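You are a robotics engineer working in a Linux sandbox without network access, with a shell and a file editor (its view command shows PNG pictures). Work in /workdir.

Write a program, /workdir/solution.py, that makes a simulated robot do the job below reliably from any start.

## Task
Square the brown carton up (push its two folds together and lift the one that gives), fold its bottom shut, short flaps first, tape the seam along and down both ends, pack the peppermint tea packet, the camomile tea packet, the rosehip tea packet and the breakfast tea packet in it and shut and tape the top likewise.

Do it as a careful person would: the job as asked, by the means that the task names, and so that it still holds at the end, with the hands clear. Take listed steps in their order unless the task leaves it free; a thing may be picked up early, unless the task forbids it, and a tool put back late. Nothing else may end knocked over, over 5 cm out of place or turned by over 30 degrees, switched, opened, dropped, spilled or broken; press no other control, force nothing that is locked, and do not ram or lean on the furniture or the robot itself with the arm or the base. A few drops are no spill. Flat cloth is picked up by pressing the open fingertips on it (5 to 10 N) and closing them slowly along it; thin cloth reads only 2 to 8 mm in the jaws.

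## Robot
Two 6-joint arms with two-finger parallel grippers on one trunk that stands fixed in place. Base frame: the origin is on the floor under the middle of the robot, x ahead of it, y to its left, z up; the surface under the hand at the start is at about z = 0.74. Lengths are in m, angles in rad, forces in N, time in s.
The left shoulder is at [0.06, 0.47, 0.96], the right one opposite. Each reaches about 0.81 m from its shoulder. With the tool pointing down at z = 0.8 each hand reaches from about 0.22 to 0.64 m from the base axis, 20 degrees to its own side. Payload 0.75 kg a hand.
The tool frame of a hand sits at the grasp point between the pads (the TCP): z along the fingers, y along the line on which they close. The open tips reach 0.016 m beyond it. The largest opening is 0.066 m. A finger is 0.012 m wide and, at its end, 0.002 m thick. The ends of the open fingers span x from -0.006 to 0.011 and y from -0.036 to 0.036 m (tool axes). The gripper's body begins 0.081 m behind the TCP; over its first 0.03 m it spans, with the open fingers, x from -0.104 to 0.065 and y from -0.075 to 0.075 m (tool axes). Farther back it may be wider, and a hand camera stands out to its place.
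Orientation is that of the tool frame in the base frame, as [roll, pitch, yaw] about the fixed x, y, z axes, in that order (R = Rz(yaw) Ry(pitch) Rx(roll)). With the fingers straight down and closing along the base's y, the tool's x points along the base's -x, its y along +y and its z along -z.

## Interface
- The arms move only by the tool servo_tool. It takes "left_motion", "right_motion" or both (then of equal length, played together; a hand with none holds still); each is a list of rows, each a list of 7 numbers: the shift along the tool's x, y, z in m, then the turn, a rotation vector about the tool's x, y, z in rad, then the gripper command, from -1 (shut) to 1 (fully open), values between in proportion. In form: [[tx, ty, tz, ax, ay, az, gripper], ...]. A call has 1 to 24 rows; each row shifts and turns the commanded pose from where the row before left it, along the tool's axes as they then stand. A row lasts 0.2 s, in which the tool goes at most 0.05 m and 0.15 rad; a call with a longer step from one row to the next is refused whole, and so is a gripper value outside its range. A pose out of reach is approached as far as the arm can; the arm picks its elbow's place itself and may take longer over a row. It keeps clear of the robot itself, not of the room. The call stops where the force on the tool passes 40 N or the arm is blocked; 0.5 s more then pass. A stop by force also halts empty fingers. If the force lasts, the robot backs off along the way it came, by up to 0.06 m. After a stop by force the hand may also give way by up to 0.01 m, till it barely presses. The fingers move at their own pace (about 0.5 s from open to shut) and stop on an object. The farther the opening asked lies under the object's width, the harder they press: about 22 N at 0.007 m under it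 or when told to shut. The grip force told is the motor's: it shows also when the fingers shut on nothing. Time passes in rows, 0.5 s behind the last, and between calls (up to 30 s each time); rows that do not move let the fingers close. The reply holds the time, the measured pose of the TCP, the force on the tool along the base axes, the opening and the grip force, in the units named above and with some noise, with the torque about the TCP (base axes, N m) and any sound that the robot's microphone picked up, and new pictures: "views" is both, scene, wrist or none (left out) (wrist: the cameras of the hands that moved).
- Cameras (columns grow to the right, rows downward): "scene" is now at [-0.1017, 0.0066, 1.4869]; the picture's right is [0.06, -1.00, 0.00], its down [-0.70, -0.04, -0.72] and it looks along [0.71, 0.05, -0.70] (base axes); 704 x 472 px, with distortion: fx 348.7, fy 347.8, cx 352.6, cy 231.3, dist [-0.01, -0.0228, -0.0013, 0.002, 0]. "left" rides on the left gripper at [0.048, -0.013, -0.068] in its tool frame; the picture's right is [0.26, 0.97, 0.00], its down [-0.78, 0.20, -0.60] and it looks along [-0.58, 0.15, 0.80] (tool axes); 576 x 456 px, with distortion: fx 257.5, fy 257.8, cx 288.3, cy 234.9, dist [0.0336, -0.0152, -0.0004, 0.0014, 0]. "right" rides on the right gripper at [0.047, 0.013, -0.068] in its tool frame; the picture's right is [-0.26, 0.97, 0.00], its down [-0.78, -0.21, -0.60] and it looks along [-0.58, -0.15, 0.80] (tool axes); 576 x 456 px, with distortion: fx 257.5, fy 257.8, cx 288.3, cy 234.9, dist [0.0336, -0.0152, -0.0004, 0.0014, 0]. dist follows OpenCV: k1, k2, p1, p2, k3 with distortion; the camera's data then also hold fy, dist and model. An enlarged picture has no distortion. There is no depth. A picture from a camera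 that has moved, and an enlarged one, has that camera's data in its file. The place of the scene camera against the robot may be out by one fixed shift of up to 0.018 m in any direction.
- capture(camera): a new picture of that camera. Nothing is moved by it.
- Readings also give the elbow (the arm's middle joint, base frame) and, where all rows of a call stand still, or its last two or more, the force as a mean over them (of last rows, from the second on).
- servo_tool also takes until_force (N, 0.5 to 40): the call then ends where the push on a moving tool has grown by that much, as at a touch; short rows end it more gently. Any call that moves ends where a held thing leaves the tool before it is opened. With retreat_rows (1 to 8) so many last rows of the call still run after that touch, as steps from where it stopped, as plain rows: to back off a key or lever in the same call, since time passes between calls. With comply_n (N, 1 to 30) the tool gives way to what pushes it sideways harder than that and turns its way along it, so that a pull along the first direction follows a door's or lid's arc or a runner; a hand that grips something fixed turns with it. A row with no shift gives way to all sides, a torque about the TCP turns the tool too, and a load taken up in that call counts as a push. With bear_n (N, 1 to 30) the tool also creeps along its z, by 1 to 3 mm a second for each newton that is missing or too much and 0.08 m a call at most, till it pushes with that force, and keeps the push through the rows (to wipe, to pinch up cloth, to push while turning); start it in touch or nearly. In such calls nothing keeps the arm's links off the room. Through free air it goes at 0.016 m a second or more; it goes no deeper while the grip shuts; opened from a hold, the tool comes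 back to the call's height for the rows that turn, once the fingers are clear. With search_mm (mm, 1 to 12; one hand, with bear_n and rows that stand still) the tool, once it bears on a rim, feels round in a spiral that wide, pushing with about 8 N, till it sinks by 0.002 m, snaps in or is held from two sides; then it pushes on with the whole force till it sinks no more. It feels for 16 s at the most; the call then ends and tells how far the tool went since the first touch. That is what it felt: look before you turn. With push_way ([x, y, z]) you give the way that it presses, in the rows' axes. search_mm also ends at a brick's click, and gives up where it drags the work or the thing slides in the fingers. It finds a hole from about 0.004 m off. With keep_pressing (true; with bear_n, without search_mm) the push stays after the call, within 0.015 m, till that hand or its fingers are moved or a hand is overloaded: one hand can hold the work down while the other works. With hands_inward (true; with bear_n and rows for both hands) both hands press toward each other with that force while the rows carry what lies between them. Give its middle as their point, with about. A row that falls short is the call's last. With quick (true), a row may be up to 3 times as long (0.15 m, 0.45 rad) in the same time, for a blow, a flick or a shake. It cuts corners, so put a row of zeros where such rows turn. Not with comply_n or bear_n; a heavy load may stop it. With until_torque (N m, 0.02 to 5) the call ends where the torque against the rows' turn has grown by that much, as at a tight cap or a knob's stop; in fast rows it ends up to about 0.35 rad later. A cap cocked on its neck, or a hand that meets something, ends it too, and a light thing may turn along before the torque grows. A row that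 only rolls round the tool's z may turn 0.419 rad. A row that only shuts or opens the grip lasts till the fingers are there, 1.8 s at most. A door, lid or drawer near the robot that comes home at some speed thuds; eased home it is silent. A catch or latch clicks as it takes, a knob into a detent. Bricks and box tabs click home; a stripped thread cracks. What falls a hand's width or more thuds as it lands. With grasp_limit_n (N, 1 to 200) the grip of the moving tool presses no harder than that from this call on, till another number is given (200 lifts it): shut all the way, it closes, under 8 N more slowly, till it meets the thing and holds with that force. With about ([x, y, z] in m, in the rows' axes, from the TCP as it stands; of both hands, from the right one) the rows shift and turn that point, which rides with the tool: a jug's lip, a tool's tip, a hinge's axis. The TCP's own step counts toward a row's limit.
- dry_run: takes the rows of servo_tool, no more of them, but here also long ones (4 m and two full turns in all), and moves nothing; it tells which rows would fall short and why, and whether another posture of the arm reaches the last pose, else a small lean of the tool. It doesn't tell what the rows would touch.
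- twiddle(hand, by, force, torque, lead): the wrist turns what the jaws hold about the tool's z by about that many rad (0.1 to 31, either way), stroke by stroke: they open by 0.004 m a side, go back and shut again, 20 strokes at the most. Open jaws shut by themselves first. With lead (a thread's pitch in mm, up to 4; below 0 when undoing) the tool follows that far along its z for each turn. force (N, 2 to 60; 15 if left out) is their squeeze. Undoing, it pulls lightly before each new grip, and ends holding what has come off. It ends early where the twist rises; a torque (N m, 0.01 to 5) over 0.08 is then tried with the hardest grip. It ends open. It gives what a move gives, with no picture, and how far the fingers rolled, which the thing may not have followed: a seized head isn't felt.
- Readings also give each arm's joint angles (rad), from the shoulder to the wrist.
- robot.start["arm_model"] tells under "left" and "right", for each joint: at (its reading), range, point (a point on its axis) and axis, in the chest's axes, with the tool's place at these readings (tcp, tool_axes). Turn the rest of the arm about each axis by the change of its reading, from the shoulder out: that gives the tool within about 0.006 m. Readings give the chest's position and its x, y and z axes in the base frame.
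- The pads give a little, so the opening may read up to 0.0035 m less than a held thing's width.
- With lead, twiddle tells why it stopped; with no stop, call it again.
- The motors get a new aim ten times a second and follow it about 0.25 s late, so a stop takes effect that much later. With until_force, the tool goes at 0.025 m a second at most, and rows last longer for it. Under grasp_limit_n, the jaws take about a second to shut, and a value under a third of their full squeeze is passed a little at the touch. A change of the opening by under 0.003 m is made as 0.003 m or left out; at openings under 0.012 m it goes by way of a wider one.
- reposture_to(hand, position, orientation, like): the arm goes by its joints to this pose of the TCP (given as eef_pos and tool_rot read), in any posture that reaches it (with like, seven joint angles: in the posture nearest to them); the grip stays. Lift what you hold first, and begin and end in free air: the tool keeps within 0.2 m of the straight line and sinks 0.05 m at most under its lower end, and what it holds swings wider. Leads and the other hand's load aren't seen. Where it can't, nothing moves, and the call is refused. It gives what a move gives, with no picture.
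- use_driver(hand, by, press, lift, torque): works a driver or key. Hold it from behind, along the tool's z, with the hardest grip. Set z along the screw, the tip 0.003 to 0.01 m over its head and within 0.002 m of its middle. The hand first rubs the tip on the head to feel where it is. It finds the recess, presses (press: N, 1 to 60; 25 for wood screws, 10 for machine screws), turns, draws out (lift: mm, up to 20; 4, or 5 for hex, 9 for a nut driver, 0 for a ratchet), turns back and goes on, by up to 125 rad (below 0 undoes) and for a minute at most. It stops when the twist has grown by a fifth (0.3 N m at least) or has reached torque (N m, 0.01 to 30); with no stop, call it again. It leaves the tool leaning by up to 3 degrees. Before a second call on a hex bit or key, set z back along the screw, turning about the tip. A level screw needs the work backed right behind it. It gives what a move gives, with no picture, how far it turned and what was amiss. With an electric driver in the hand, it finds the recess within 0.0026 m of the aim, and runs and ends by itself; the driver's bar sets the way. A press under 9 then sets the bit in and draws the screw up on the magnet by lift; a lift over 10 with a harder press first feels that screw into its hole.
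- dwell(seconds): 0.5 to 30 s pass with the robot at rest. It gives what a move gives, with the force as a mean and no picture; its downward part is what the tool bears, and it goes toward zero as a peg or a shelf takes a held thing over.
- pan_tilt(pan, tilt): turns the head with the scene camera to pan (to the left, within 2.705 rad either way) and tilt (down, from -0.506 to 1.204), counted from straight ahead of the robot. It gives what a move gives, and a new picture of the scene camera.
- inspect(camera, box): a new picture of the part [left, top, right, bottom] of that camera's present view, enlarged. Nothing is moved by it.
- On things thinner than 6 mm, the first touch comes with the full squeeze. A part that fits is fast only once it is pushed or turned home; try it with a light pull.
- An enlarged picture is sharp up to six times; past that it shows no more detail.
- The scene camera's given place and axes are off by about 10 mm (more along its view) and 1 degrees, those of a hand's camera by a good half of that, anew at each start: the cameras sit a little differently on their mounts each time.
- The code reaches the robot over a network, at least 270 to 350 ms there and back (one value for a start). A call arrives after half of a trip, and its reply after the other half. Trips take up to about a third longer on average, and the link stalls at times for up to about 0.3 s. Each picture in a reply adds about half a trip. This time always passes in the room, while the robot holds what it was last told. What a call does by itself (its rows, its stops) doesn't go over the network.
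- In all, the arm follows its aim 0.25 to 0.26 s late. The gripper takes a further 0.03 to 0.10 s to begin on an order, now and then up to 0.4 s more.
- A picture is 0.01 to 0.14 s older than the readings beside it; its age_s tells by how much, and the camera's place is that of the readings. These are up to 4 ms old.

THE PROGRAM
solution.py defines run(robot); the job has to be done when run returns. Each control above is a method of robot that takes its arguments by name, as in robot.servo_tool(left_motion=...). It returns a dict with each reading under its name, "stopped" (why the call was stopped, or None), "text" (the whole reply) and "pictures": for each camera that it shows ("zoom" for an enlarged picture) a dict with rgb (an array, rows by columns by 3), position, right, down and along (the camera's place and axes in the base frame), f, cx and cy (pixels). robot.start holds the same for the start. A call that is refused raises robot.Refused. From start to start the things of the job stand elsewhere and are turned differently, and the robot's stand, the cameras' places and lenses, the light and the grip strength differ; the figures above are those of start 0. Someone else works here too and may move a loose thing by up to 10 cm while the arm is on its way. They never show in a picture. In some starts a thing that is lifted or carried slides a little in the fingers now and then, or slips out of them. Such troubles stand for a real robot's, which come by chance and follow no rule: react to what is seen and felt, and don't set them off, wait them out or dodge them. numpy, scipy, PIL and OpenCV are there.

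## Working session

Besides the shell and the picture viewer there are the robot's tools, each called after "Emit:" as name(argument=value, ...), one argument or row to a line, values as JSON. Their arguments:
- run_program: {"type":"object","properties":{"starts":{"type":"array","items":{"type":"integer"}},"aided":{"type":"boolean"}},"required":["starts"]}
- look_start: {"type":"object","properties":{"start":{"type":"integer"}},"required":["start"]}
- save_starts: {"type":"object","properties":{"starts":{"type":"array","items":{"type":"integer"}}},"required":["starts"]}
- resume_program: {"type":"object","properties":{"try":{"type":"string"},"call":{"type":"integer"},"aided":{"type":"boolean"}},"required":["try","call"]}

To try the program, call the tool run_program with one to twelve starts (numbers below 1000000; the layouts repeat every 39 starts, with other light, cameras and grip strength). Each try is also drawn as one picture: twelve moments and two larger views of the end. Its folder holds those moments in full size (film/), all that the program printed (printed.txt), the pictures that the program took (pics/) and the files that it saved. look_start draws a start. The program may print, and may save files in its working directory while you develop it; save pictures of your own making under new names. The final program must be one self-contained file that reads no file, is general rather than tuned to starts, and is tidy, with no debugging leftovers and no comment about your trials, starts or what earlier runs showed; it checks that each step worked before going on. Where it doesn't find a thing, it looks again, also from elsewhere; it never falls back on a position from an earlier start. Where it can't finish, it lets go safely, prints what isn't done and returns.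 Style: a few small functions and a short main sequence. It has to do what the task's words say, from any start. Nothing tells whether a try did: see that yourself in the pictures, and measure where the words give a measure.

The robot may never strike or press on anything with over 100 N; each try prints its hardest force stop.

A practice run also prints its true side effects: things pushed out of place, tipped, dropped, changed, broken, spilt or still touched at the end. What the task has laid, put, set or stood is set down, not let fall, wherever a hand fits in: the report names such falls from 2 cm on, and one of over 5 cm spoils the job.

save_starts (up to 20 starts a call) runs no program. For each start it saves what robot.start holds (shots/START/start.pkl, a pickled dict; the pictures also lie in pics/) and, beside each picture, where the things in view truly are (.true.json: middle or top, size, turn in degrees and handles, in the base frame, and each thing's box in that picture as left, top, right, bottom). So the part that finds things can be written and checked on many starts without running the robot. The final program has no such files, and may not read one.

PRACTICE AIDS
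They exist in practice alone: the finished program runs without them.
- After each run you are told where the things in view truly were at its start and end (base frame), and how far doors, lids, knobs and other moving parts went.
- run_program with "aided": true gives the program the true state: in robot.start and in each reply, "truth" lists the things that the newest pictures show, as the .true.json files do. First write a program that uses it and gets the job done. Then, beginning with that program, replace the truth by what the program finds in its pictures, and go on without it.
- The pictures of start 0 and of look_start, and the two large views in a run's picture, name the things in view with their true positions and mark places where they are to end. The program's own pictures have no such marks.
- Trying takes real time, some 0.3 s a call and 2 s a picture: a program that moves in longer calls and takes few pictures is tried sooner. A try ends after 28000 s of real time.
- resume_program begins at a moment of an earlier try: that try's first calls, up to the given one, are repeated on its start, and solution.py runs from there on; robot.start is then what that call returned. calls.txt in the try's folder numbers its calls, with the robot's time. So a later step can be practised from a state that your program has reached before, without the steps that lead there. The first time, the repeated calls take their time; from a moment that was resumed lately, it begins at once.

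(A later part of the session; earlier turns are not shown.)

```bash
cd /workdir && cat src/a_base.py src/b_rig.py
```

```text
"""Squares up a flat carton, shuts and tapes its bottom, packs four tea packets, shuts and tapes its top."""
import re
from collections import namedtuple
from contextlib import suppress
from itertools import chain, groupby, product

import cv2
import numpy as np
from scipy.optimize import least_squares, minimize
from scipy.spatial.transform import Rotation

X, Y, Z = np.eye(3)
TABLE = 0.74


class Trouble(Exception):
    """A step did not work."""


class Refusal(Trouble):
    """The robot refused a call."""


def require(condition, complaint):
    if not condition:
        raise Trouble(complaint)


# ---------------------------------------------------------------- poses (4 x 4 matrices)

def unit(v):
    return np.asarray(v, float) / np.linalg.norm(v)


def pose(place=(0, 0, 0), axes=np.eye(3)):
    T = np.eye(4)
    T[:3, :3], T[:3, 3] = axes, place
    return T


def shift(x=0.0, y=0.0, z=0.0):
    return pose((x, y, z))


def turn(axis, degrees):
    return pose(axes=Rotation.from_rotvec(unit(axis) * np.radians(degrees)).as_matrix())


def turned_about(point, axis, degrees):
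    return pose(point) @ turn(axis, degrees) @ inv(pose(point))


def from_six(v):
    return pose(v[:3], Rotation.from_rotvec(v[3:6]).as_matrix())


def to_six(T):
    return np.r_[T[:3, 3], Rotation.from_matrix(T[:3, :3]).as_rotvec()]


def inv(T):
    return pose(-T[:3, :3].T @ T[:3, 3], T[:3, :3].T)


def apply(T, points):
    return np.asarray(points) @ T[:3, :3].T + T[:3, 3]


def between(A, B, part):
    return A @ from_six(to_six(inv(A) @ B) * part)


def steps_needed(A, B, step, angle):
    change = to_six(inv(A) @ B)
    return max(1, int(np.ceil(max(np.linalg.norm(change[:3]) / step, np.linalg.norm(change[3:]) / angle))))


def pointing(place, along, closing):
    """Hand pose with the fingers along one direction, closing as nearly as they can along another."""
    z = unit(along)
    y = unit(closing - z * (z @ closing))
    return pose(place, np.c_[np.cross(y, z), y, z])


def lean(toward, degrees):
    """The downward direction, tilted toward a level one."""
    return unit(toward) * np.sin(np.radians(degrees)) - Z * np.cos(np.radians(degrees))


def heading(degrees):
    return turn(Z, degrees)[:3, 0]


def yaw_of(T):
    return np.degrees(np.arctan2(T[1, 0], T[0, 0]))


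# ---------------------------------------------------------------- arms

LINKS = np.array([[0, 0, 0], [0.0596, 0, 0.3], [0, 0, 0.2], [0, 0, 0.1], [0, 0, 0.1048], [0, 0, 0.095]])
MASSES = np.array([0, 0.8, 0.5, 0.4, 0.55, 0.2])
LOWEST = np.array([-3.054, -1.815, 0.035, -3.054, -1.833, -3.054])
HIGHEST = np.array([3.054, 1.222, 3.107, 3.054, 2.199, 3.054])
STIFFNESS = np.array([85, 280, 250, 48, 72, 10.0])        # N m per rad
SAG = np.radians([0, 0.148, 0.15, 1.2, 0.45, 0])          # rad per N m of the arm's own weight
FRICTION = np.radians([0.25, 0.5, 0.43, 0.15, 0.1, 0.38])  # rad by which a joint trails its command
TIPS = shift(z=0.016)
SHUT, OPEN, EMPTY = -1.0, 1.0, (0.0, np.zeros(3))
REST = np.array([-0.3, -0.4, 1.9, 0.0, 1.6, 0.0])

# A goal of an arm's working frame, the gripper command to give on arrival, and the force to put on the world there.
Goal = namedtuple("Goal", "pose grip push", defaults=(None, np.zeros(3)))


def as_goals(goals):
    return [goal if isinstance(goal, Goal) else Goal(goal) for goal in goals]


def opening(width):
    """The gripper command for a width."""
    return min(OPEN, width / 0.033 - 1)


def spin(axis, angle):
    c, s = np.cos(angle), np.sin(angle)
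    return np.array([[c, 0, s], [0, 1, 0], [-s, 0, c]] if axis == 1 else [[c, -s, 0], [s, c, 0], [0, 0, 1]])


class Arm:
    """Kinematics of one arm, the errors of its joint readings, and what it was last told."""

    def __init__(self, name, side):
        self.name, self.side = name, side
        self.shoulder = shift(0.06, 0.47 * side, 0.96)
        self.base = self.shoulder       # where the shoulder truly is
        self.offsets = np.zeros(6)      # true joint angles less the readings
        self.mount = None               # the camera in the tool frame
        self.frame = TIPS               # the working frame in the tool frame
        self.load = EMPTY               # weight held, and its middle in the working frame
        self.ways_back = []             # by which to put that back if a step fails
        self.joints = self.aim = None
        self.grip, self.push, self.drift = OPEN, np.zeros(3), np.zeros(6)

    def links(self, q):
        place, axes, points, hinges = self.base[:3, 3], self.base[:3, :3], [], []
        for axis, angle, link in zip((2, 1, 1, 2, 1, 2), q, LINKS):
            sign = 1 if axis == 1 else -self.side
            points.append(place)
            hinges.append(sign * axes[:, axis])
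            axes = axes @ spin(axis, sign * angle)
            place = place + axes @ link
        return pose(place, axes), np.array(points), np.array(hinges)

    def tool(self, q):
        return self.links(q)[0]

    def nominal(self, q):
        """The tool's pose as the robot reckons it."""
        return self.shoulder @ inv(self.base) @ self.tool(q)

    def postures(self, T):
        """The joint angles, within their limits, that put the working frame at T."""
        T = inv(self.base) @ T @ inv(self.frame)
        wrist = T[:3, 3] - T[:3, 2] * LINKS[4:, 2].sum()
        upper, crank, fore = np.linalg.norm(LINKS[1]), np.arctan2(*LINKS[1, ::2]), LINKS[2:4, 2].sum()
        cosine = (wrist @ wrist - upper ** 2 - fore ** 2) / (2 * upper * fore)
        if abs(cosine) > 0.985:
            return []
        bend, swing = np.arccos(cosine), np.arctan2(wrist[1], wrist[0])
        lift = np.arctan2(np.hypot(*wrist[:2]), wrist[2]) - np.arctan2(fore * np.sin(bend), upper + fore * cosine)
        M = (spin(2, swing) @ spin(1, lift + bend)).T @ T[:3, :3]
        found = [np.array([-self.side * swing, lift - crank, bend + crank,
                           -self.side * np.arctan2(f * M[1, 2], f * M[0, 2]), f * np.arccos(np.clip(M[2, 2], -1, 1)),
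                           -self.side * np.arctan2(f * M[2, 1], -f * M[2, 0])]) for f in (1, -1)]
        return [q for q in found if self.leeway(q) > 0]

    def leeway(self, q):
        return np.minimum(q - self.offsets - LOWEST, HIGHEST + self.offsets - q).min() - 0.04

    def nearest(self, T, q):
        found = self.postures(T)
        require(found, f"the work is out of the {self.name} arm's reach")
        return min(found, key=lambda other: np.abs(other - q).max())

    def command(self):
        """The joint command under which the soft arm rests where it is meant to."""
        T, points, hinges = self.links(self.joints)
        work = T @ self.frame
        middles = (points + np.r_[points[1:], [T[:3, 3]]]) / 2
        own = [hinges[j] @ np.cross(MASSES[j:] @ (middles[j:] - points[j]), -9.81 * Z) for j in range(6)]
        moments = np.cross(work[:3, 3] - points, self.push) + np.cross(apply(work, self.load[1]) - points, self.load[0] * Z)
        return self.joints - self.offsets + (moments * hinges).sum(1) / STIFFNESS - SAG * own + FRICTION * self.drift

    def advance(self, q, push):
        """Take on the next joint angles and push, and return the pose to ask of the robot for them."""
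        self.drift = np.clip(self.drift + (q - self.joints) / 0.001, -1, 1)
        self.joints, self.push = q, push
        return self.nominal(self.command())

    @property
    def goal(self):
        return self.tool(self.joints) @ self.frame

    def ease(self, poses, q):
        """How far a way keeps the joints from limits, sudden turns and straightening; below 0 if it cannot be gone."""
        path = [q]
        try:
            for A, B in zip(poses, poses[1:] + poses[-1:]):
                for part in np.linspace(0, 1, steps_needed(A, B, 0.04, 0.13), endpoint=False):
                    path.append(self.nearest(between(A, B, part), path[-1]))
        except Trouble:
            return -1.0
        _, _, elbow, _, wrist, _ = np.abs(path).min(0)
        return min(self.leeway(path) - 0.01, elbow - 0.41, wrist - 0.12, 0.6 - np.abs(np.diff(path, axis=0)).max())

    def onward(self, choices):
        """Of several lists of goals, the first that the arm follows with ease from where it is."""
        return max(map(as_goals, choices), key=lambda goals: min(0.2, self.ease([self.goal, *(goal.pose for goal in goals)], self.joints)))

    def choose(self, choices):
        """Of several lists of goals, the first that the arm follows with ease, and the posture to begin it in."""
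        best = 0.0, None
        for goals in map(as_goals, choices):
            for q in sorted(self.postures(goals[0].pose), key=lambda q: -q[4]):
                best = max(best, (self.ease([goal.pose for goal in goals], q), (goals, q)), key=lambda entry: entry[0])
                if best[0] > 0.2:
                    return best[1]
        return best[1]


class Rig:
    """The robot, moved in true coordinates."""

    def __init__(self, robot):
        self.robot, self.reply, self.rips = robot, robot.start, 0
        self.left, self.right = self.arms = Arm("left", 1), Arm("right", -1)
        self.adopt()

    def call(self, control, **arguments):
        try:
            reply = getattr(self.robot, control)(**arguments)
        except self.robot.Refused as refusal:
            raise Refusal(f"{control} was refused: {refusal}")
        self.rips += len(re.findall(r"\brip\b", reply["text"]))
        if "left_eef_pos" in reply:
            self.reply = reply
        if reply.get("stopped") or "out of reach" in reply["text"]:
            self.adopt()
            raise Trouble(f"a move was stopped: {reply['stopped'] or 'out of reach'}")
        return reply

    def readings(self, arm):
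        return np.delete(self.reply[arm.name + "_joint angles"], 2)

    def where(self, arm):
        return arm.tool(self.readings(arm) + arm.offsets) @ arm.frame

    def miss(self, arm):
        return (self.where(arm) - arm.goal)[:3, 3]

    def width(self, arm):
        return self.reply[arm.name + "_width"]

    def holds(self, arm):
        return arm.grip == SHUT and self.width(arm) > 0.001

    def adopt(self):
        """Go on from where the arms stand."""
        for arm in self.arms:
            arm.joints, arm.aim, arm.push = self.readings(arm) + arm.offsets, arm.nominal(self.readings(arm)), np.zeros(3)

    def drive(self, states, views="none"):
        """Take the arms through lists of joint angles and pushes, keeping step."""
        rows = {arm: [] for arm in states}
        for moment in zip(*states.values()):
            aims = {arm: arm.advance(*state) for arm, state in zip(states, moment)}
            count = max(steps_needed(arm.aim, aim, 0.049, 0.147) for arm, aim in aims.items())
            for arm, aim in aims.items():
                stops = [between(arm.aim, aim, i / count) for i in range(count + 1)]
                rows[arm] += [[*to_six(inv(A) @ B).tolist(), float(arm.grip)] for A, B in zip(stops, stops[1:])]
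                arm.aim = aim
        for k in range(0, max(map(len, rows.values())), 24):
            self.call("servo_tool", views="none" if rows[arm][k + 24:] else views,
                      **{arm.name + "_motion": rows[arm][k:k + 24] for arm in states})

    def reposture(self, arm, q):
        """Have the robot itself turn the joints to new angles, and tell whether it did."""
        before = arm.joints, arm.aim
        arm.aim = arm.advance(q, np.zeros(3))
        try:
            self.call("reposture_to", hand=arm.name, position=arm.aim[:3, 3].tolist(), like=np.insert(arm.command(), 2, 0).tolist(),
                      orientation=Rotation.from_matrix(arm.aim[:3, :3]).as_euler("xyz").tolist())
        except Refusal:
            arm.joints, arm.aim = before
            return False
        return True

    def sweep(self, postures, views="none"):
        """Turn all joints to new angles: by rows, except where a wrist is nearly straight."""
        count = max(max(steps_needed(arm.tool(arm.joints), arm.tool(q), 0.04, 0.12), int(np.abs(q - arm.joints).max() / 0.11))
                    for arm, q in postures.items())
        ways = [(*arch(arm.joints, q, count), q) for arm, q in postures.items()]
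        for straight, moments in groupby(zip(*ways), lambda moment: min(abs(q[4]) for q in moment) < 0.3):
            stretches = dict(zip(postures, zip(*moments)))
            if not (straight and all(self.reposture(arm, stretch[-1]) for arm, stretch in stretches.items())):
                self.drive({arm: [(q, np.zeros(3)) for q in stretch] for arm, stretch in stretches.items()}, views)

    def rest(self, *arms):
        busy = [arm for arm in arms or self.arms if not np.allclose(arm.joints, REST)]
        if busy:
            self.sweep(dict.fromkeys(busy, REST))

    def reset(self, *arms):
        """Rest the arms, and bring the pose that the robot counts its rows from into line with the one counted here."""
        self.rest(*arms)
        for arm in arms:
            self.reposture(arm, REST)

    def approach(self, plans):
        """Bring each hand to the beginning of the first of its lists of goals that suits the arm, and return their rest."""
        chosen = {arm: arm.choose(choices) for arm, choices in plans.items()}
        require(all(chosen.values()), "the work is out of an arm's reach")
        for arm, (goals, _) in chosen.items():
            arm.grip = arm.grip if goals[0].grip is None else goals[0].grip
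        self.sweep({arm: q for arm, (_, q) in chosen.items()})
        return {arm: goals[1:] for arm, (goals, _) in chosen.items()}

    def go(self, arm, *goals, **options):
        self.move({arm: goals}, **options)

    def move(self, paths, part=slice(None), speed=0.045, tolerance=0.016):
        """Lead the working frames in straight lines through a part of their goals, and see that they get there."""
        moments = list(zip(*(as_goals(goals[part]) for goals in paths.values())))
        states = {arm: [(arm.joints, arm.push)] for arm in paths}
        for goals in moments:
            extend(states, goals, speed)
            grips = {arm: goal.grip for arm, goal in zip(paths, goals) if goal.grip not in (None, arm.grip)}
            if grips or goals is moments[-1]:
                self.drive({arm: way[1:] for arm, way in states.items()})
                states = {arm: way[-1:] for arm, way in states.items()}
                for arm in paths:
                    require(np.linalg.norm(self.miss(arm)) < tolerance, f"the {arm.name} hand is not where it was sent")
                for arm, grip in grips.items():
                    arm.grip = grip
                if grips:
                    self.drive({arm: states[arm] * 3 for arm in grips})


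def arch(start, end, count):
    """Even steps between two postures, with the upper arm raised on the way the more, the farther the wrist turns."""
    steps = np.linspace(start, end, count + 1)
    steps[:, 1] -= 0.1 * min(np.abs(end - start)[3:].sum(), 3.5) * np.sin(np.linspace(0, np.pi, count + 1))
    return steps[1:]


def extend(states, goals, speed):
    """Add a straight way to each arm's states: at the given speed where a hand pushes, else faster and with a pause."""
    starts = [Goal(arm.tool(way[-1][0]) @ arm.frame, None, way[-1][1]) for arm, way in states.items()]
    pushing = any(np.any(goal.push) for goal in (*starts, *goals))

    def rows(speed):
        return max(max(steps_needed(start.pose, goal.pose, speed * 0.2, 0.1), int(np.linalg.norm(goal.push - start.push) / 3))
                   for start, goal in zip(starts, goals))

    count = rows(speed) if pushing else max(rows(0.13), min(rows(speed), 4))
    for (arm, way), start, goal in zip(states.items(), starts, goals):
        for part in np.minimum(1, np.arange(1, count + 2 - pushing) / count):
            q = arm.nearest(between(start.pose, goal.pose, part), way[-1][0])
            require(np.abs(q - way[-1][0]).max() < 0.7, f"the {arm.name} wrist would have to flip over")
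            way.append((q, start.push + (goal.push - start.push) * part))
```

```bash
cd /workdir && cat src/c_vision.py src/d_things.py; cat tools/ed.py
```

```text
# ---------------------------------------------------------------- cameras

HEAD = dict(pan=-0.12, tilt=0.85)
OVERLOOK = np.array([0.7, -0.2, 1.2, 0.0, 1.2, 0.0])
CELL = 0.00125
GRID = np.stack(np.broadcast_arrays(np.arange(0.15, 0.9, CELL), np.arange(-0.9, 0.6, CELL)[:, None], TABLE), -1)
COLOURS = {  # hue, its tolerance, least and greatest saturation
    "card": (31, 8, 0.22, 0.6), "tape": (29, 9, 0.58, 1), "red": (3, 11, 0.2, 1), "any": (0, 181, 0.27, 1),
    "yellow": (51, 11, 0.3, 1), "green": (130, 30, 0.11, 1), "blue": (217, 14, 0.2, 1)}

# A thing as found: the variant and figures of its shape, its middle, points in its colour, and bare points around it.
Sighting = namedtuple("Sighting", "variant figures middle marks margin")


def given_place(picture):
    return pose(picture["position"], Rotation.from_matrix(np.c_[picture["right"], picture["down"], picture["along"]]).as_matrix())


def hits(camera, rays, height=TABLE):
    """Where rays, given in a camera's axes, meet a level plane."""
    rays = rays @ camera[:3, :3].T
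    return camera[:3, 3] + rays * (height - camera[2, 3]) / rays[..., 2:]


def grown(mask, pixels):
    return cv2.dilate(mask.astype(np.uint8), np.ones((2 * pixels + 1, 2 * pixels + 1))) > 0


class View:
    """A picture with its camera's true place, its colours balanced on the table's grey."""

    def __init__(self, picture, place, grey):
        self.place, self.rgb = place, (picture["rgb"] / grey).astype(np.float32)
        self.lens = np.array([[picture["f"], 0, picture["cx"]], [0, picture.get("fy", picture["f"]), picture["cy"]], [0, 0, 1]])
        self.distortion = np.array(picture.get("dist", np.zeros(5)), float)
        self.hue, self.saturation, self.value = cv2.split(cv2.cvtColor(cv2.GaussianBlur(self.rgb, (0, 0), 0.7), cv2.COLOR_RGB2HSV))
        self.plain = (self.saturation < 0.2) & (self.value > 0.55)

    def pixels(self, points):
        x, y, z = np.moveaxis(apply(inv(self.place), points), -1, 0)
        x, y = x / np.maximum(z, 0.004), y / np.maximum(z, 0.004)
        (k1, k2, p1, p2, _), r2 = self.distortion, np.minimum(x * x + y * y, 2.5)
        swell = 1 + k1 * r2 + k2 * r2 * r2 + 2 * (p1 * y + p2 * x)
        return np.stack([x * swell + p2 * r2, y * swell + p1 * r2], -1) * self.lens.diagonal()[:2] + self.lens[:2, 2]

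    def from_above(self, image):
        return cv2.remap(image.astype(np.float32), self.pixels(GRID).astype(np.float32), None, cv2.INTER_LINEAR)

    def coloured(self, colour):
        hue, tolerance, least, most = COLOURS[colour]
        return ((np.abs((self.hue - hue + 180) % 360 - 180) < tolerance) & (self.value > 0.2)
                & (self.saturation > least) & (self.saturation <= most))

    def rays(self, pixels):
        rays = cv2.undistortPoints(np.array(pixels, float).reshape(-1, 1, 2), self.lens, self.distortion)[:, 0]
        return np.c_[rays, np.ones(len(rays))]

    def share(self, mask, points):
        """The share of the points that fall on a mask."""
        return cv2.remap(mask.astype(np.float32), self.pixels(points)[None].astype(np.float32), None, cv2.INTER_NEAREST).mean()

    def patch(self, colour, height, allowed, least):
        """The place and filled outline of the largest patch of a colour, of at least that area, at an allowed place."""
        mask = cv2.morphologyEx(self.coloured(colour).astype(np.uint8), cv2.MORPH_CLOSE, np.ones((3, 3)))
        outlines, _ = cv2.findContours(cv2.medianBlur(mask, 3), cv2.RETR_EXTERNAL, cv2.CHAIN_APPROX_NONE)
        for outline in sorted(outlines, key=cv2.contourArea, reverse=True)[:20]:
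            filled = cv2.drawContours(0 * mask, [outline], 0, 1, cv2.FILLED)
            place, hull = hits(self.place, self.rays(cv2.findNonZero(filled).mean(0))[0], height), cv2.convexHull(outline)
            depth = apply(inv(self.place), place)[2]
            if depth > 0 and allowed(place) and cv2.contourArea(hull) * (depth / self.lens[0, 0]) ** 2 > least:
                return place, cv2.fillConvexPoly(filled, hull, 1) > 0
        raise Trouble(f"nothing {colour} is in sight")

    def outline(self, solids):
        mask = np.zeros(self.plain.shape, np.uint8)
        for points in solids:
            cv2.fillConvexPoly(mask, cv2.convexHull((self.pixels(points) * 16).astype(np.int32)), 1, shift=4)
        return mask

    def fit(self, mask, shape, guesses, steps, variants=(None,)):
        """The variant and the figures with which a shape covers most of the mask and least of the bare background."""
        votes = cv2.GaussianBlur(np.where(mask, mask, -0.05 - 0.95 * self.plain).astype(np.float32), (0, 0), 1.5)

        def cost(figures, variant):
            outline = self.outline(shape(variant, *figures))
            return -cv2.mean(votes, outline)[0] * cv2.countNonZero(outline)

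        def improved(figures, variant, size):
            simplex = figures + size * np.vstack([np.zeros(len(steps)), np.diag(steps)])
            return minimize(cost, figures, (variant,), "Nelder-Mead", options=dict(initial_simplex=simplex, maxfev=25 * len(steps))).x, variant

        for size in (1, -0.5, 0.2):
            starts = sorted(product(guesses, variants), key=lambda start: cost(*start))[:3]
            figures, variant = min((improved(*start, size) for start in starts), key=lambda result: cost(*result))
            guesses = [figures]
        return variant, figures

    def sight(self, mask, shape, *search):
        """Fit a shape, and see that it agrees with the picture and lies within it."""
        variant, figures = self.fit(mask, shape, *search)
        solids, mask = shape(variant, *figures), mask > 0
        inside, middle = self.outline(solids) > 0, np.vstack(solids).min(0) / 2 + np.vstack(solids).max(0) / 2
        marks, margin = inside & ~grown(~mask | self.plain, 1), grown(inside, 20) & ~grown(inside | self.coloured("any"), 3)
        require(marks.any() and margin.any() and inside.sum() == inside[1:-1, 1:-1].sum() and mask[inside].mean() > 0.45
                and (self.plain & ~mask)[inside].mean() < 0.13 and mask[grown(inside, 8) & ~grown(inside, 3)].mean() < 0.33,
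                "a thing does not show in its shape")
        return Sighting(variant, figures, middle, *(self.points(region, middle) for region in (marks, margin)))

    def points(self, region, place):
        """Points that show in a region of the picture, as far away as a place."""
        pixels = np.argwhere(region)[::1 + region.sum() // 2000, ::-1]
        return apply(self.place, self.rays(pixels) * apply(inv(self.place), place)[2])


class Eyes:
    """The three cameras."""

    def __init__(self, rig):
        self.rig, self.scene, self.table = rig, rig.reply["pictures"]["scene"], None
        self.greys = {name: np.full(3, 128.0) for name in ("scene", "left", "right")}
        self.mounts = [inv(arm.nominal(rig.readings(arm))) @ given_place(rig.reply["pictures"][arm.name]) for arm in rig.arms]
        self.assume(np.zeros(42))

    def assume(self, errors):
        """Take on errors: of the scene camera's place and, for each arm, of its joints, camera and shoulder."""
        self.correction = from_six(errors[:6])
        for arm, mount, (offsets, camera, shoulder) in zip(self.rig.arms, self.mounts, errors[6:].reshape(2, 3, 6)):
            arm.joints, arm.offsets = arm.joints - arm.offsets + offsets, offsets.copy()
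            arm.mount, arm.base = mount @ from_six(camera), arm.shoulder @ from_six(shoulder)

    def of_scene(self, picture):
        return View(picture, given_place(picture) @ self.correction, self.greys["scene"])

    def of_hand(self, arm, picture, readings):
        return View(picture, arm.tool(readings + arm.offsets) @ arm.mount, self.greys[arm.name])

    def turn_head(self, pan=0.0):
        self.scene = self.rig.call("pan_tilt", pan=HEAD["pan"] + pan, tilt=HEAD["tilt"])["pictures"]["scene"]
        return self.of_scene(self.scene)

    def zoom(self, place, half):
        """An enlarged picture of the scene, reaching that far to either side of a place."""
        whole, size = self.of_scene(self.scene), np.array(self.scene["rgb"].shape[1::-1])
        reach = size * min(0.5, half * self.scene["f"] / apply(inv(whole.place), place)[2] / size[0])
        middle = np.clip(whole.pixels(place), reach, size - reach)
        box = [int(edge) for edge in (*(middle - reach), *(middle + reach))]
        return self.of_scene(self.rig.call("inspect", camera="scene", box=box)["pictures"]["zoom"])

    def hand(self, arm):
        picture = self.rig.call("capture", camera=arm.name)["pictures"][arm.name]
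        return self.of_hand(arm, picture, self.rig.readings(arm))

    def wide_views(self):
        """Views of the whole table: by the head from three directions, then by each resting hand."""
        yield self.turn_head()
        views = [self.turn_head(pan) for pan in (0.45, -0.45, 0)]
        yield from views[:2]
        for arm in self.rig.arms:
            if np.allclose(arm.joints, REST):
                self.rig.sweep({arm: OVERLOOK})
                view = self.hand(arm)
                self.rig.rest(arm)
                yield view


# ---------------------------------------------------------------- calibration on the table's speckles

LOOKOUTS = np.array([[-0.1, 0.4, 2.3, 1.6, 1.6, -1.7], [0.8, 0.5, 1.0, -0.4, 1.6, -2.2], [-0.1, -0.1, 2.3, 0.2, 0.6, -1.0],
                     [1.1, -0.1, 2.4, -0.8, 0.6, -0.9], [0.8, 0.1, 2.1, 0.6, 0.5, 0.8], [0.1, 0.7, 1.4, 1.3, 1.7, 1.9],
                     [0.1, -0.5, 2.1, 0.4, 1.1, 2.3], [0.9, 0.3, 2.0, -0.8, 1.2, 1.5]])


def speckles(view):
    """The table's fine pattern as seen from above, and where it shows."""
    rays, rgb = apply(inv(view.place), GRID), view.from_above(view.rgb)
    light, smooth = np.log(rgb.mean(2) + 0.04), cv2.blur(rgb, (5, 5))
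    pattern = cv2.GaussianBlur(light, (0, 0), 1) - cv2.GaussianBlur(light, (0, 0), 4)
    unfit = ((np.abs(pattern) > 0.09) | (light < -0.65) | (smooth.min(2) < 0.7 * smooth.max(2))
             | (rays[..., 2] < 0.55 * np.linalg.norm(rays, axis=2)) | (rays[..., 2] > 0.002 * view.lens[0, 0]))
    shown = 1 - grown(unfit, 5).astype(np.float32)
    pattern *= shown
    return pattern / np.sqrt(np.abs(cv2.blur(pattern ** 2, (41, 41))) / (cv2.blur(shown, (41, 41)) + 1e-3) + 1e-7), shown


def table_grey(views):
    central = (np.abs(GRID - (0.47, -0.15, TABLE)) < (0.12, 0.45, 1)).all(2)
    colours = np.vstack([view.from_above(view.rgb)[central][::7] for view in views])
    colours = colours[colours.min(1) > np.maximum(0.7 * colours.max(1), 0.35)]
    require(len(colours), "a camera does not show the table")
    return np.median(colours, axis=0)


def match_speckles(view, chart, reach, size=28):
    """Pairs of table places: where this view shows a patch of speckles, and where the chart does."""
    (pattern, shown), pairs = speckles(view), []
    for i, j in product(range(reach, len(chart) - size - reach, 18), range(reach, len(chart.T) - size - reach, 18)):
        if shown[i:i + size, j:j + size].mean() < 0.8:
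            continue
        likeness = cv2.matchTemplate(chart[i - reach:i + size + reach, j - reach:j + size + reach], pattern[i:i + size, j:j + size], cv2.TM_CCORR)
        _, peak, _, (x, y) = cv2.minMaxLoc(likeness)
        if peak > 0.3 * size ** 2 and 0 < min(x, y) and max(x, y) < 2 * reach:
            fine = [(a - c) / (2 * (a + c - 2 * b)) for a, b, c in (likeness[y, x - 1:x + 2], likeness[y - 1:y + 2, x])]
            here = GRID[i:i + size, j:j + size].mean((0, 1))
            pairs.append([here, here + CELL * np.array([x + fine[0] - reach, y + fine[1] - reach, 0])])
    if len(pairs) < 8:
        return []
    _, agree = cv2.estimateAffinePartial2D(*(np.array(pairs)[:, k, :2] * 1000 for k in (0, 1)), ransacReprojThreshold=5)
    return np.array(pairs)[agree.ravel() > 0]


def adjust(eyes, sightings, errors):
    """Find the errors of the cameras' and shoulders' places and of the joint readings under which all pictures agree."""
    spread = np.r_[np.repeat([0.012, 0.02], 3), np.tile(np.r_[0.03, 0.01, 0.01, np.repeat([0.06, 0.005, 0.01, 0.005, 0.008], 3)], 2)]

    def misses(errors):
        eyes.assume(errors)
        scene = given_place(eyes.scene) @ eyes.correction
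        return [(hits(arm.tool(readings + arm.offsets) @ arm.mount, hand_rays) - hits(scene, scene_rays))[:, :2]
                for arm, readings, hand_rays, scene_rays in sightings]

    def residuals(errors):
        return np.r_[np.arcsinh(np.concatenate(misses(errors)).ravel() / 0.002) * 0.6, errors / spread]

    errors = least_squares(residuals, errors, x_scale=spread, max_nfev=25).x
    return errors, [np.median(np.linalg.norm(miss, axis=1)) for miss in misses(errors)]


def calibrate(rig, eyes):
    """Let the hands' cameras find, from many postures, the speckles that the scene camera sees; these outline the table."""
    rig.reset(*rig.arms)
    eyes.greys["scene"] *= table_grey([eyes.turn_head()])
    zooms = [eyes.zoom(np.array([x, y, TABLE]), 0.27) for x in (0.35, 0.62) for y in (0.28, -0.1, -0.5)]
    shots, errors = [], np.zeros(42)
    for joints in LOOKOUTS:
        rig.sweep({arm: joints + arm.offsets for arm in rig.arms}, views="wrist")
        shots += [(arm, rig.reply["pictures"][arm.name], rig.readings(arm)) for arm in rig.arms]
    for arm in rig.arms:
        eyes.greys[arm.name] *= table_grey([eyes.of_hand(*shot) for shot in shots if shot[0] is arm])
    for reach in (72, 16, 5):
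        patterns, shown = zip(*map(speckles, zooms))
        chart, sightings = sum(patterns) / np.maximum(sum(shown), 1), []
        for arm, picture, readings in shots:
            view = eyes.of_hand(arm, picture, readings)
            pairs = match_speckles(view, chart, reach)
            if len(pairs) >= 8:
                pairs = pairs[::1 + len(pairs) // 60]
                sightings.append((arm, readings, apply(inv(view.place), pairs[:, 0]), apply(inv(zooms[0].place), pairs[:, 1])))
        require(len(sightings) >= 4, "the cameras do not make out the table")
        errors, misses = adjust(eyes, sightings, errors)
        for view in zooms:
            view.place = given_place(eyes.scene) @ eyes.correction
    require(np.sum(np.less(misses, 0.003)) >= 10, "the cameras and the arms do not agree")
    matched = np.vstack([hits(zooms[0].place, rays)[:, :2] for *_, rays in sightings]).astype(np.float32)
    eyes.table = cv2.convexHull(matched[(np.linalg.norm(matched - matched[:, None], axis=2) < 0.04).sum(1) > 4])
    rig.rest()


# ---------------------------------------------------------------- the things and their shapes

LENGTH, WIDTH, FLAP = 0.1115, 0.076, 0.076    # half the carton's length and width; the depth of a flap
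ON_FLAPS, UPRIGHT = 0.908, 0.836              # height of the upper hinges, standing on open flaps or on the bottom
OPENINGS = 2, 14, 26, 38, 50, 62, 72, 82
FLAP_STATES = (0, 0, 0, 0), (40, 0, 40, 0), (88, 20, 88, 0), (88, 45, 88, 0), (88, 45, 88, 45), (90, 90, 90, 90)
PACKETS = {"peppermint tea": "green", "camomile tea": "yellow", "rosehip tea": "red", "breakfast tea": "blue"}
< truncated lines 265-268 >
... roller


def standing(x, y, yaw, z=TABLE):
    return shift(x, y, z) @ turn(Z, yaw)


def block(T, half):
    return apply(T, np.array(list(product((-1, 1), repeat=3))) * half)


def carton_shape(B, depth, shear=0, flaps=(0, 0, 0, 0)):
    """The walls and the upper flaps. B lies level with the upper hinges, its x along the seam."""
    across = WIDTH * heading(90 - shear)
    rim = np.array([a * LENGTH * X + b * across for a, b in ((1, -1), (1, 1), (-1, 1), (-1, -1))]) * [1.01, 1.015, 1]
    solids = [np.r_[rim, rim - depth * Z]]
    for k, angle in enumerate(flaps):
        ends = rim[[k, k - 3]] + 0.004 * (k % 2) * Z
        solids.append(np.r_[ends, ends - FLAP * lean(heading(90 * k), angle)])
    return [apply(B, points) for points in solids]


def lying(flat, angle):
    """The frame B, bottom flaps foremost, of a carton that lies on its front wall and is opened by an angle."""
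    return flat @ shift(0, -0.044, 0.002) @ turn(X, 90) @ pose(WIDTH * heading(angle))


def gun_shape(G):
    roll = [0.055 * heading(angle) + z * Z for angle in range(0, 360, 15) for z in (-0.026, 0.026)]
    return [apply(G @ ROLL, roll), block(G @ HANDLE, (0.065, 0.011, 0.017))]


def gap(points, T, half):
    """The distance from a block to the nearest of the points."""
    return np.linalg.norm(np.maximum(np.abs(apply(inv(T), points)) - half, 0), axis=1).min()


def shows_tape(view, B, places, contrast):
    """Whether the carton's colour at each of these places differs from that to either side, or is lost in glare."""
    pixels = view.pixels(apply(B, np.array(places)[:, None] + np.outer((-0.01, 0.01, -0.046, 0.046), Y)))
    colours = cv2.remap(cv2.blur(view.rgb, (7, 7)), pixels.astype(np.float32), None, cv2.INTER_LINEAR) + 0.02
    strip, sides = colours[:, :2].mean(1), colours[:, 2:].mean(1)
    return np.all((np.linalg.norm(np.log(strip / sides), axis=1) > contrast) | (strip[:, 0] > view.rgb[..., 0].max()))


def packed_along(view, B, *names):
    """The places along the open carton where these packets show in it."""
    mask = sum(view.coloured(PACKETS[name]) for name in names)
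    line = np.array([(0, y, TABLE + 0.044 - UPRIGHT) for y in np.linspace(-0.06, 0.02, 20)])
    return [x for x in np.arange(-0.1, 0.1, 0.002) if view.share(mask, apply(B, line + x * X)) > 0.25]


class Bench(Eyes):
    """Finds the things on the table, and keeps the places where they are worked on."""

    def __init__(self, rig):
        super().__init__(rig)
        self.seen, self.doubted, self.obstacles, self.packed = {}, np.zeros(3), [], []
        self.flat_place = self.station = self.packing_place = self.gun_home = self.gun_place = self.depth = None

    def on_table(self, place):
        """How far a place lies within the table's edges."""
        return 0.025 + cv2.pointPolygonTest(self.table, (float(place[0]), float(place[1])), True)

    def seek(self, name, sight, half):
        """Find a thing in a close view of its last place or, failing that, of where a wide view shows it."""
        def attempt(view):
            try:
                return sight(view)
            except Trouble:
                return None

        for view in chain([None], self.wide_views()):
            rough = attempt(view) if view else self.seen.get(name)
            found = rough and (attempt(self.zoom(rough.middle, half)) or (view and rough))
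            if found:
                self.seen[name] = found
                return found.variant, found.figures
        raise Trouble(f"the {name} is nowhere to be seen")

    def expect(self, name, T):
        self.seen[name] = self.seen[name]._replace(middle=T[:3, 3])

    def confirm(self, name):
        """See that a thing has not been moved since it was found. A doubt that a fresh look has dispelled is not raised again."""
        _, _, middle, marks, margin = self.seen[name]
        view = self.zoom(middle, 0.04 + np.ptp(marks, axis=0).max())
        colour, bared = view.coloured("any") & (view.value > 0.35), view.share(view.plain, marks)
        moved = bared > 0.06 and (view.share(colour, margin) > 0.06 or bared > 2 * view.share(colour, marks))
        if moved and np.linalg.norm(middle - self.doubted) > 0.003:
            self.doubted = middle
            raise Trouble(f"the {name} has been moved")

    def lying_carton(self, skew=24, openings=OPENINGS):
        """The pose of the carton's front wall on the table, and the angle by which the carton is opened."""
        def sight(view):
            def front_wall(angle, x, y, yaw):
                middle = WIDTH * heading(angle)
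                return standing(*hits(view.place, apply(inv(view.place), (x, y, TABLE)), TABLE + middle[1])[:2], yaw) @ shift(-middle[0])

            def shape(angle, *figures):
                return carton_shape(lying(front_wall(angle, *figures), angle), ON_FLAPS - TABLE, 90 - angle)

            place, _ = view.patch("card", TABLE, lambda place: self.on_table(place) > -0.02, 0.02)
            guesses = [(*place[:2], yaw - 90) for yaw in range(-skew, skew + 1, 8)]
            found = view.sight(view.coloured("card"), shape, guesses, (0.012, 0.012, 5), openings)
            flat = front_wall(found.variant, *found.figures)
            dark = view.value < 0.8 * cv2.medianBlur(np.clip(view.value * 128, 0, 255).astype(np.uint8), 21) / 128
            slots = [view.share(dark, apply(flat, list(product(u + np.arange(-6, 7) * 0.001, np.linspace(-0.1, 0.1, 40), [0.009]))))
                     for u in (2 * WIDTH - LENGTH, LENGTH)]
            return found._replace(figures=flat @ standing(2 * WIDTH, 0, 180, 0) if found.variant == 2 and slots[1] > slots[0] else flat)

        return self.seek("carton", sight, 0.33)[::-1]

    def carton(self, height):
        """The frame B of the standing carton, and the angles of its upper flaps as far as its outline tells."""
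        def shape(flaps, x, y, yaw, shear):
            return carton_shape(standing(x, y, yaw, height), height - TABLE, shear * (height == ON_FLAPS and not flaps[1]), flaps)

        def sight(view):
            place, _ = view.patch("card", height - 0.04, lambda place: self.on_table(place) > -0.02, 0.02)
            guesses = [(*place[:2], yaw, 0) for yaw in range(-105, 75, 15)]
            return view.sight(view.coloured("card") | view.coloured("tape"), shape, guesses, (0.015, 0.015, 8, 4), FLAP_STATES)

        flaps, (x, y, yaw, _) = self.seek("carton", sight, 0.32)
        return standing(x, y, yaw, height), flaps

    def packet(self, name):
        def shape(_, x, y, yaw):
            return [block(standing(x, y, yaw, TABLE + PACKET[2] + 0.004), PACKET - 0.004 * Z)]

        def sight(view):
            place, mask = view.patch(PACKETS[name], TABLE + 0.03, lambda place: place[1] > -0.24 and self.on_table(place) > -0.07, 0.0006)
            glare = view.plain & grown(view.value > 1.22, 1)
            return view.sight(np.maximum(mask, 0.3 * glare), shape, [(*place[:2], yaw) for yaw in range(0, 180, 15)], (0.008, 0.008, 10))

        self.seek(name, sight, 0.12)
        return self.last_packet(name)

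    def last_packet(self, name):
        return standing(*self.seen[name].figures, TABLE + PACKET[2])

    def gun(self):
        def shape(_, x, y, yaw):
            return gun_shape(standing(x, y, yaw, GUN_LEVEL))

        def sight(view):
            place, _ = view.patch("red", TABLE + 0.05, lambda place: place[1] < -0.24 and self.on_table(place) > -0.1, 0.001)
            guesses = [(*(standing(*place[:2], yaw) @ inv(part))[:2, 3], yaw) for yaw in range(-180, 180, 12) for part in (ROLL, HANDLE)]
            return view.sight(view.coloured("red") | view.coloured("tape"), shape, guesses, (0.008, 0.008, 6))

        return standing(*self.seek("tape gun", sight, 0.24)[1], GUN_LEVEL)

    def held_gun(self, expected):
        """The pose of the gun, held with its nose down, after it has settled between the fingers."""
        def slipped(along, across, droop):
            return expected @ shift(along, 0, across) @ turned_about(ROLL[:3, 3], Y, droop)

        def shape(_, *figures):
            return gun_shape(slipped(*figures)) + [block(slipped(*figures) @ LEAD, (0.03, 0.008, 0.024))]

        view = self.zoom(expected[:3, 3], 0.27)
        return slipped(*view.sight(view.coloured("red") | view.coloured("tape"), shape, [(0, 0, 0)], (0.006, 0.006, 4)).figures)


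def sub(p,a,b,n=1):
    p={'a':'src/a_base.py','b':'src/b_rig.py','c':'src/c_vision.py','d':'src/d_things.py','e':'src/e_steps.py'}.get(p,p)
    s=open(p).read(); assert s.count(a)>=1,(p,a); assert n!=1 or s.count(a)==1,('many',p,a); open(p,'w').write(s.replace(a,b))
def cut(p,a,z,b):
    """replace from a up to (not including) z"""
    p={'a':'src/a_base.py','b':'src/b_rig.py','c':'src/c_vision.py','d':'src/d_things.py','e':'src/e_steps.py'}.get(p,p)
    s=open(p).read(); i=s.index(a); j=s.index(z,i+1) if z else len(s); open(p,'w').write(s[:i]+b+s[j:])
```

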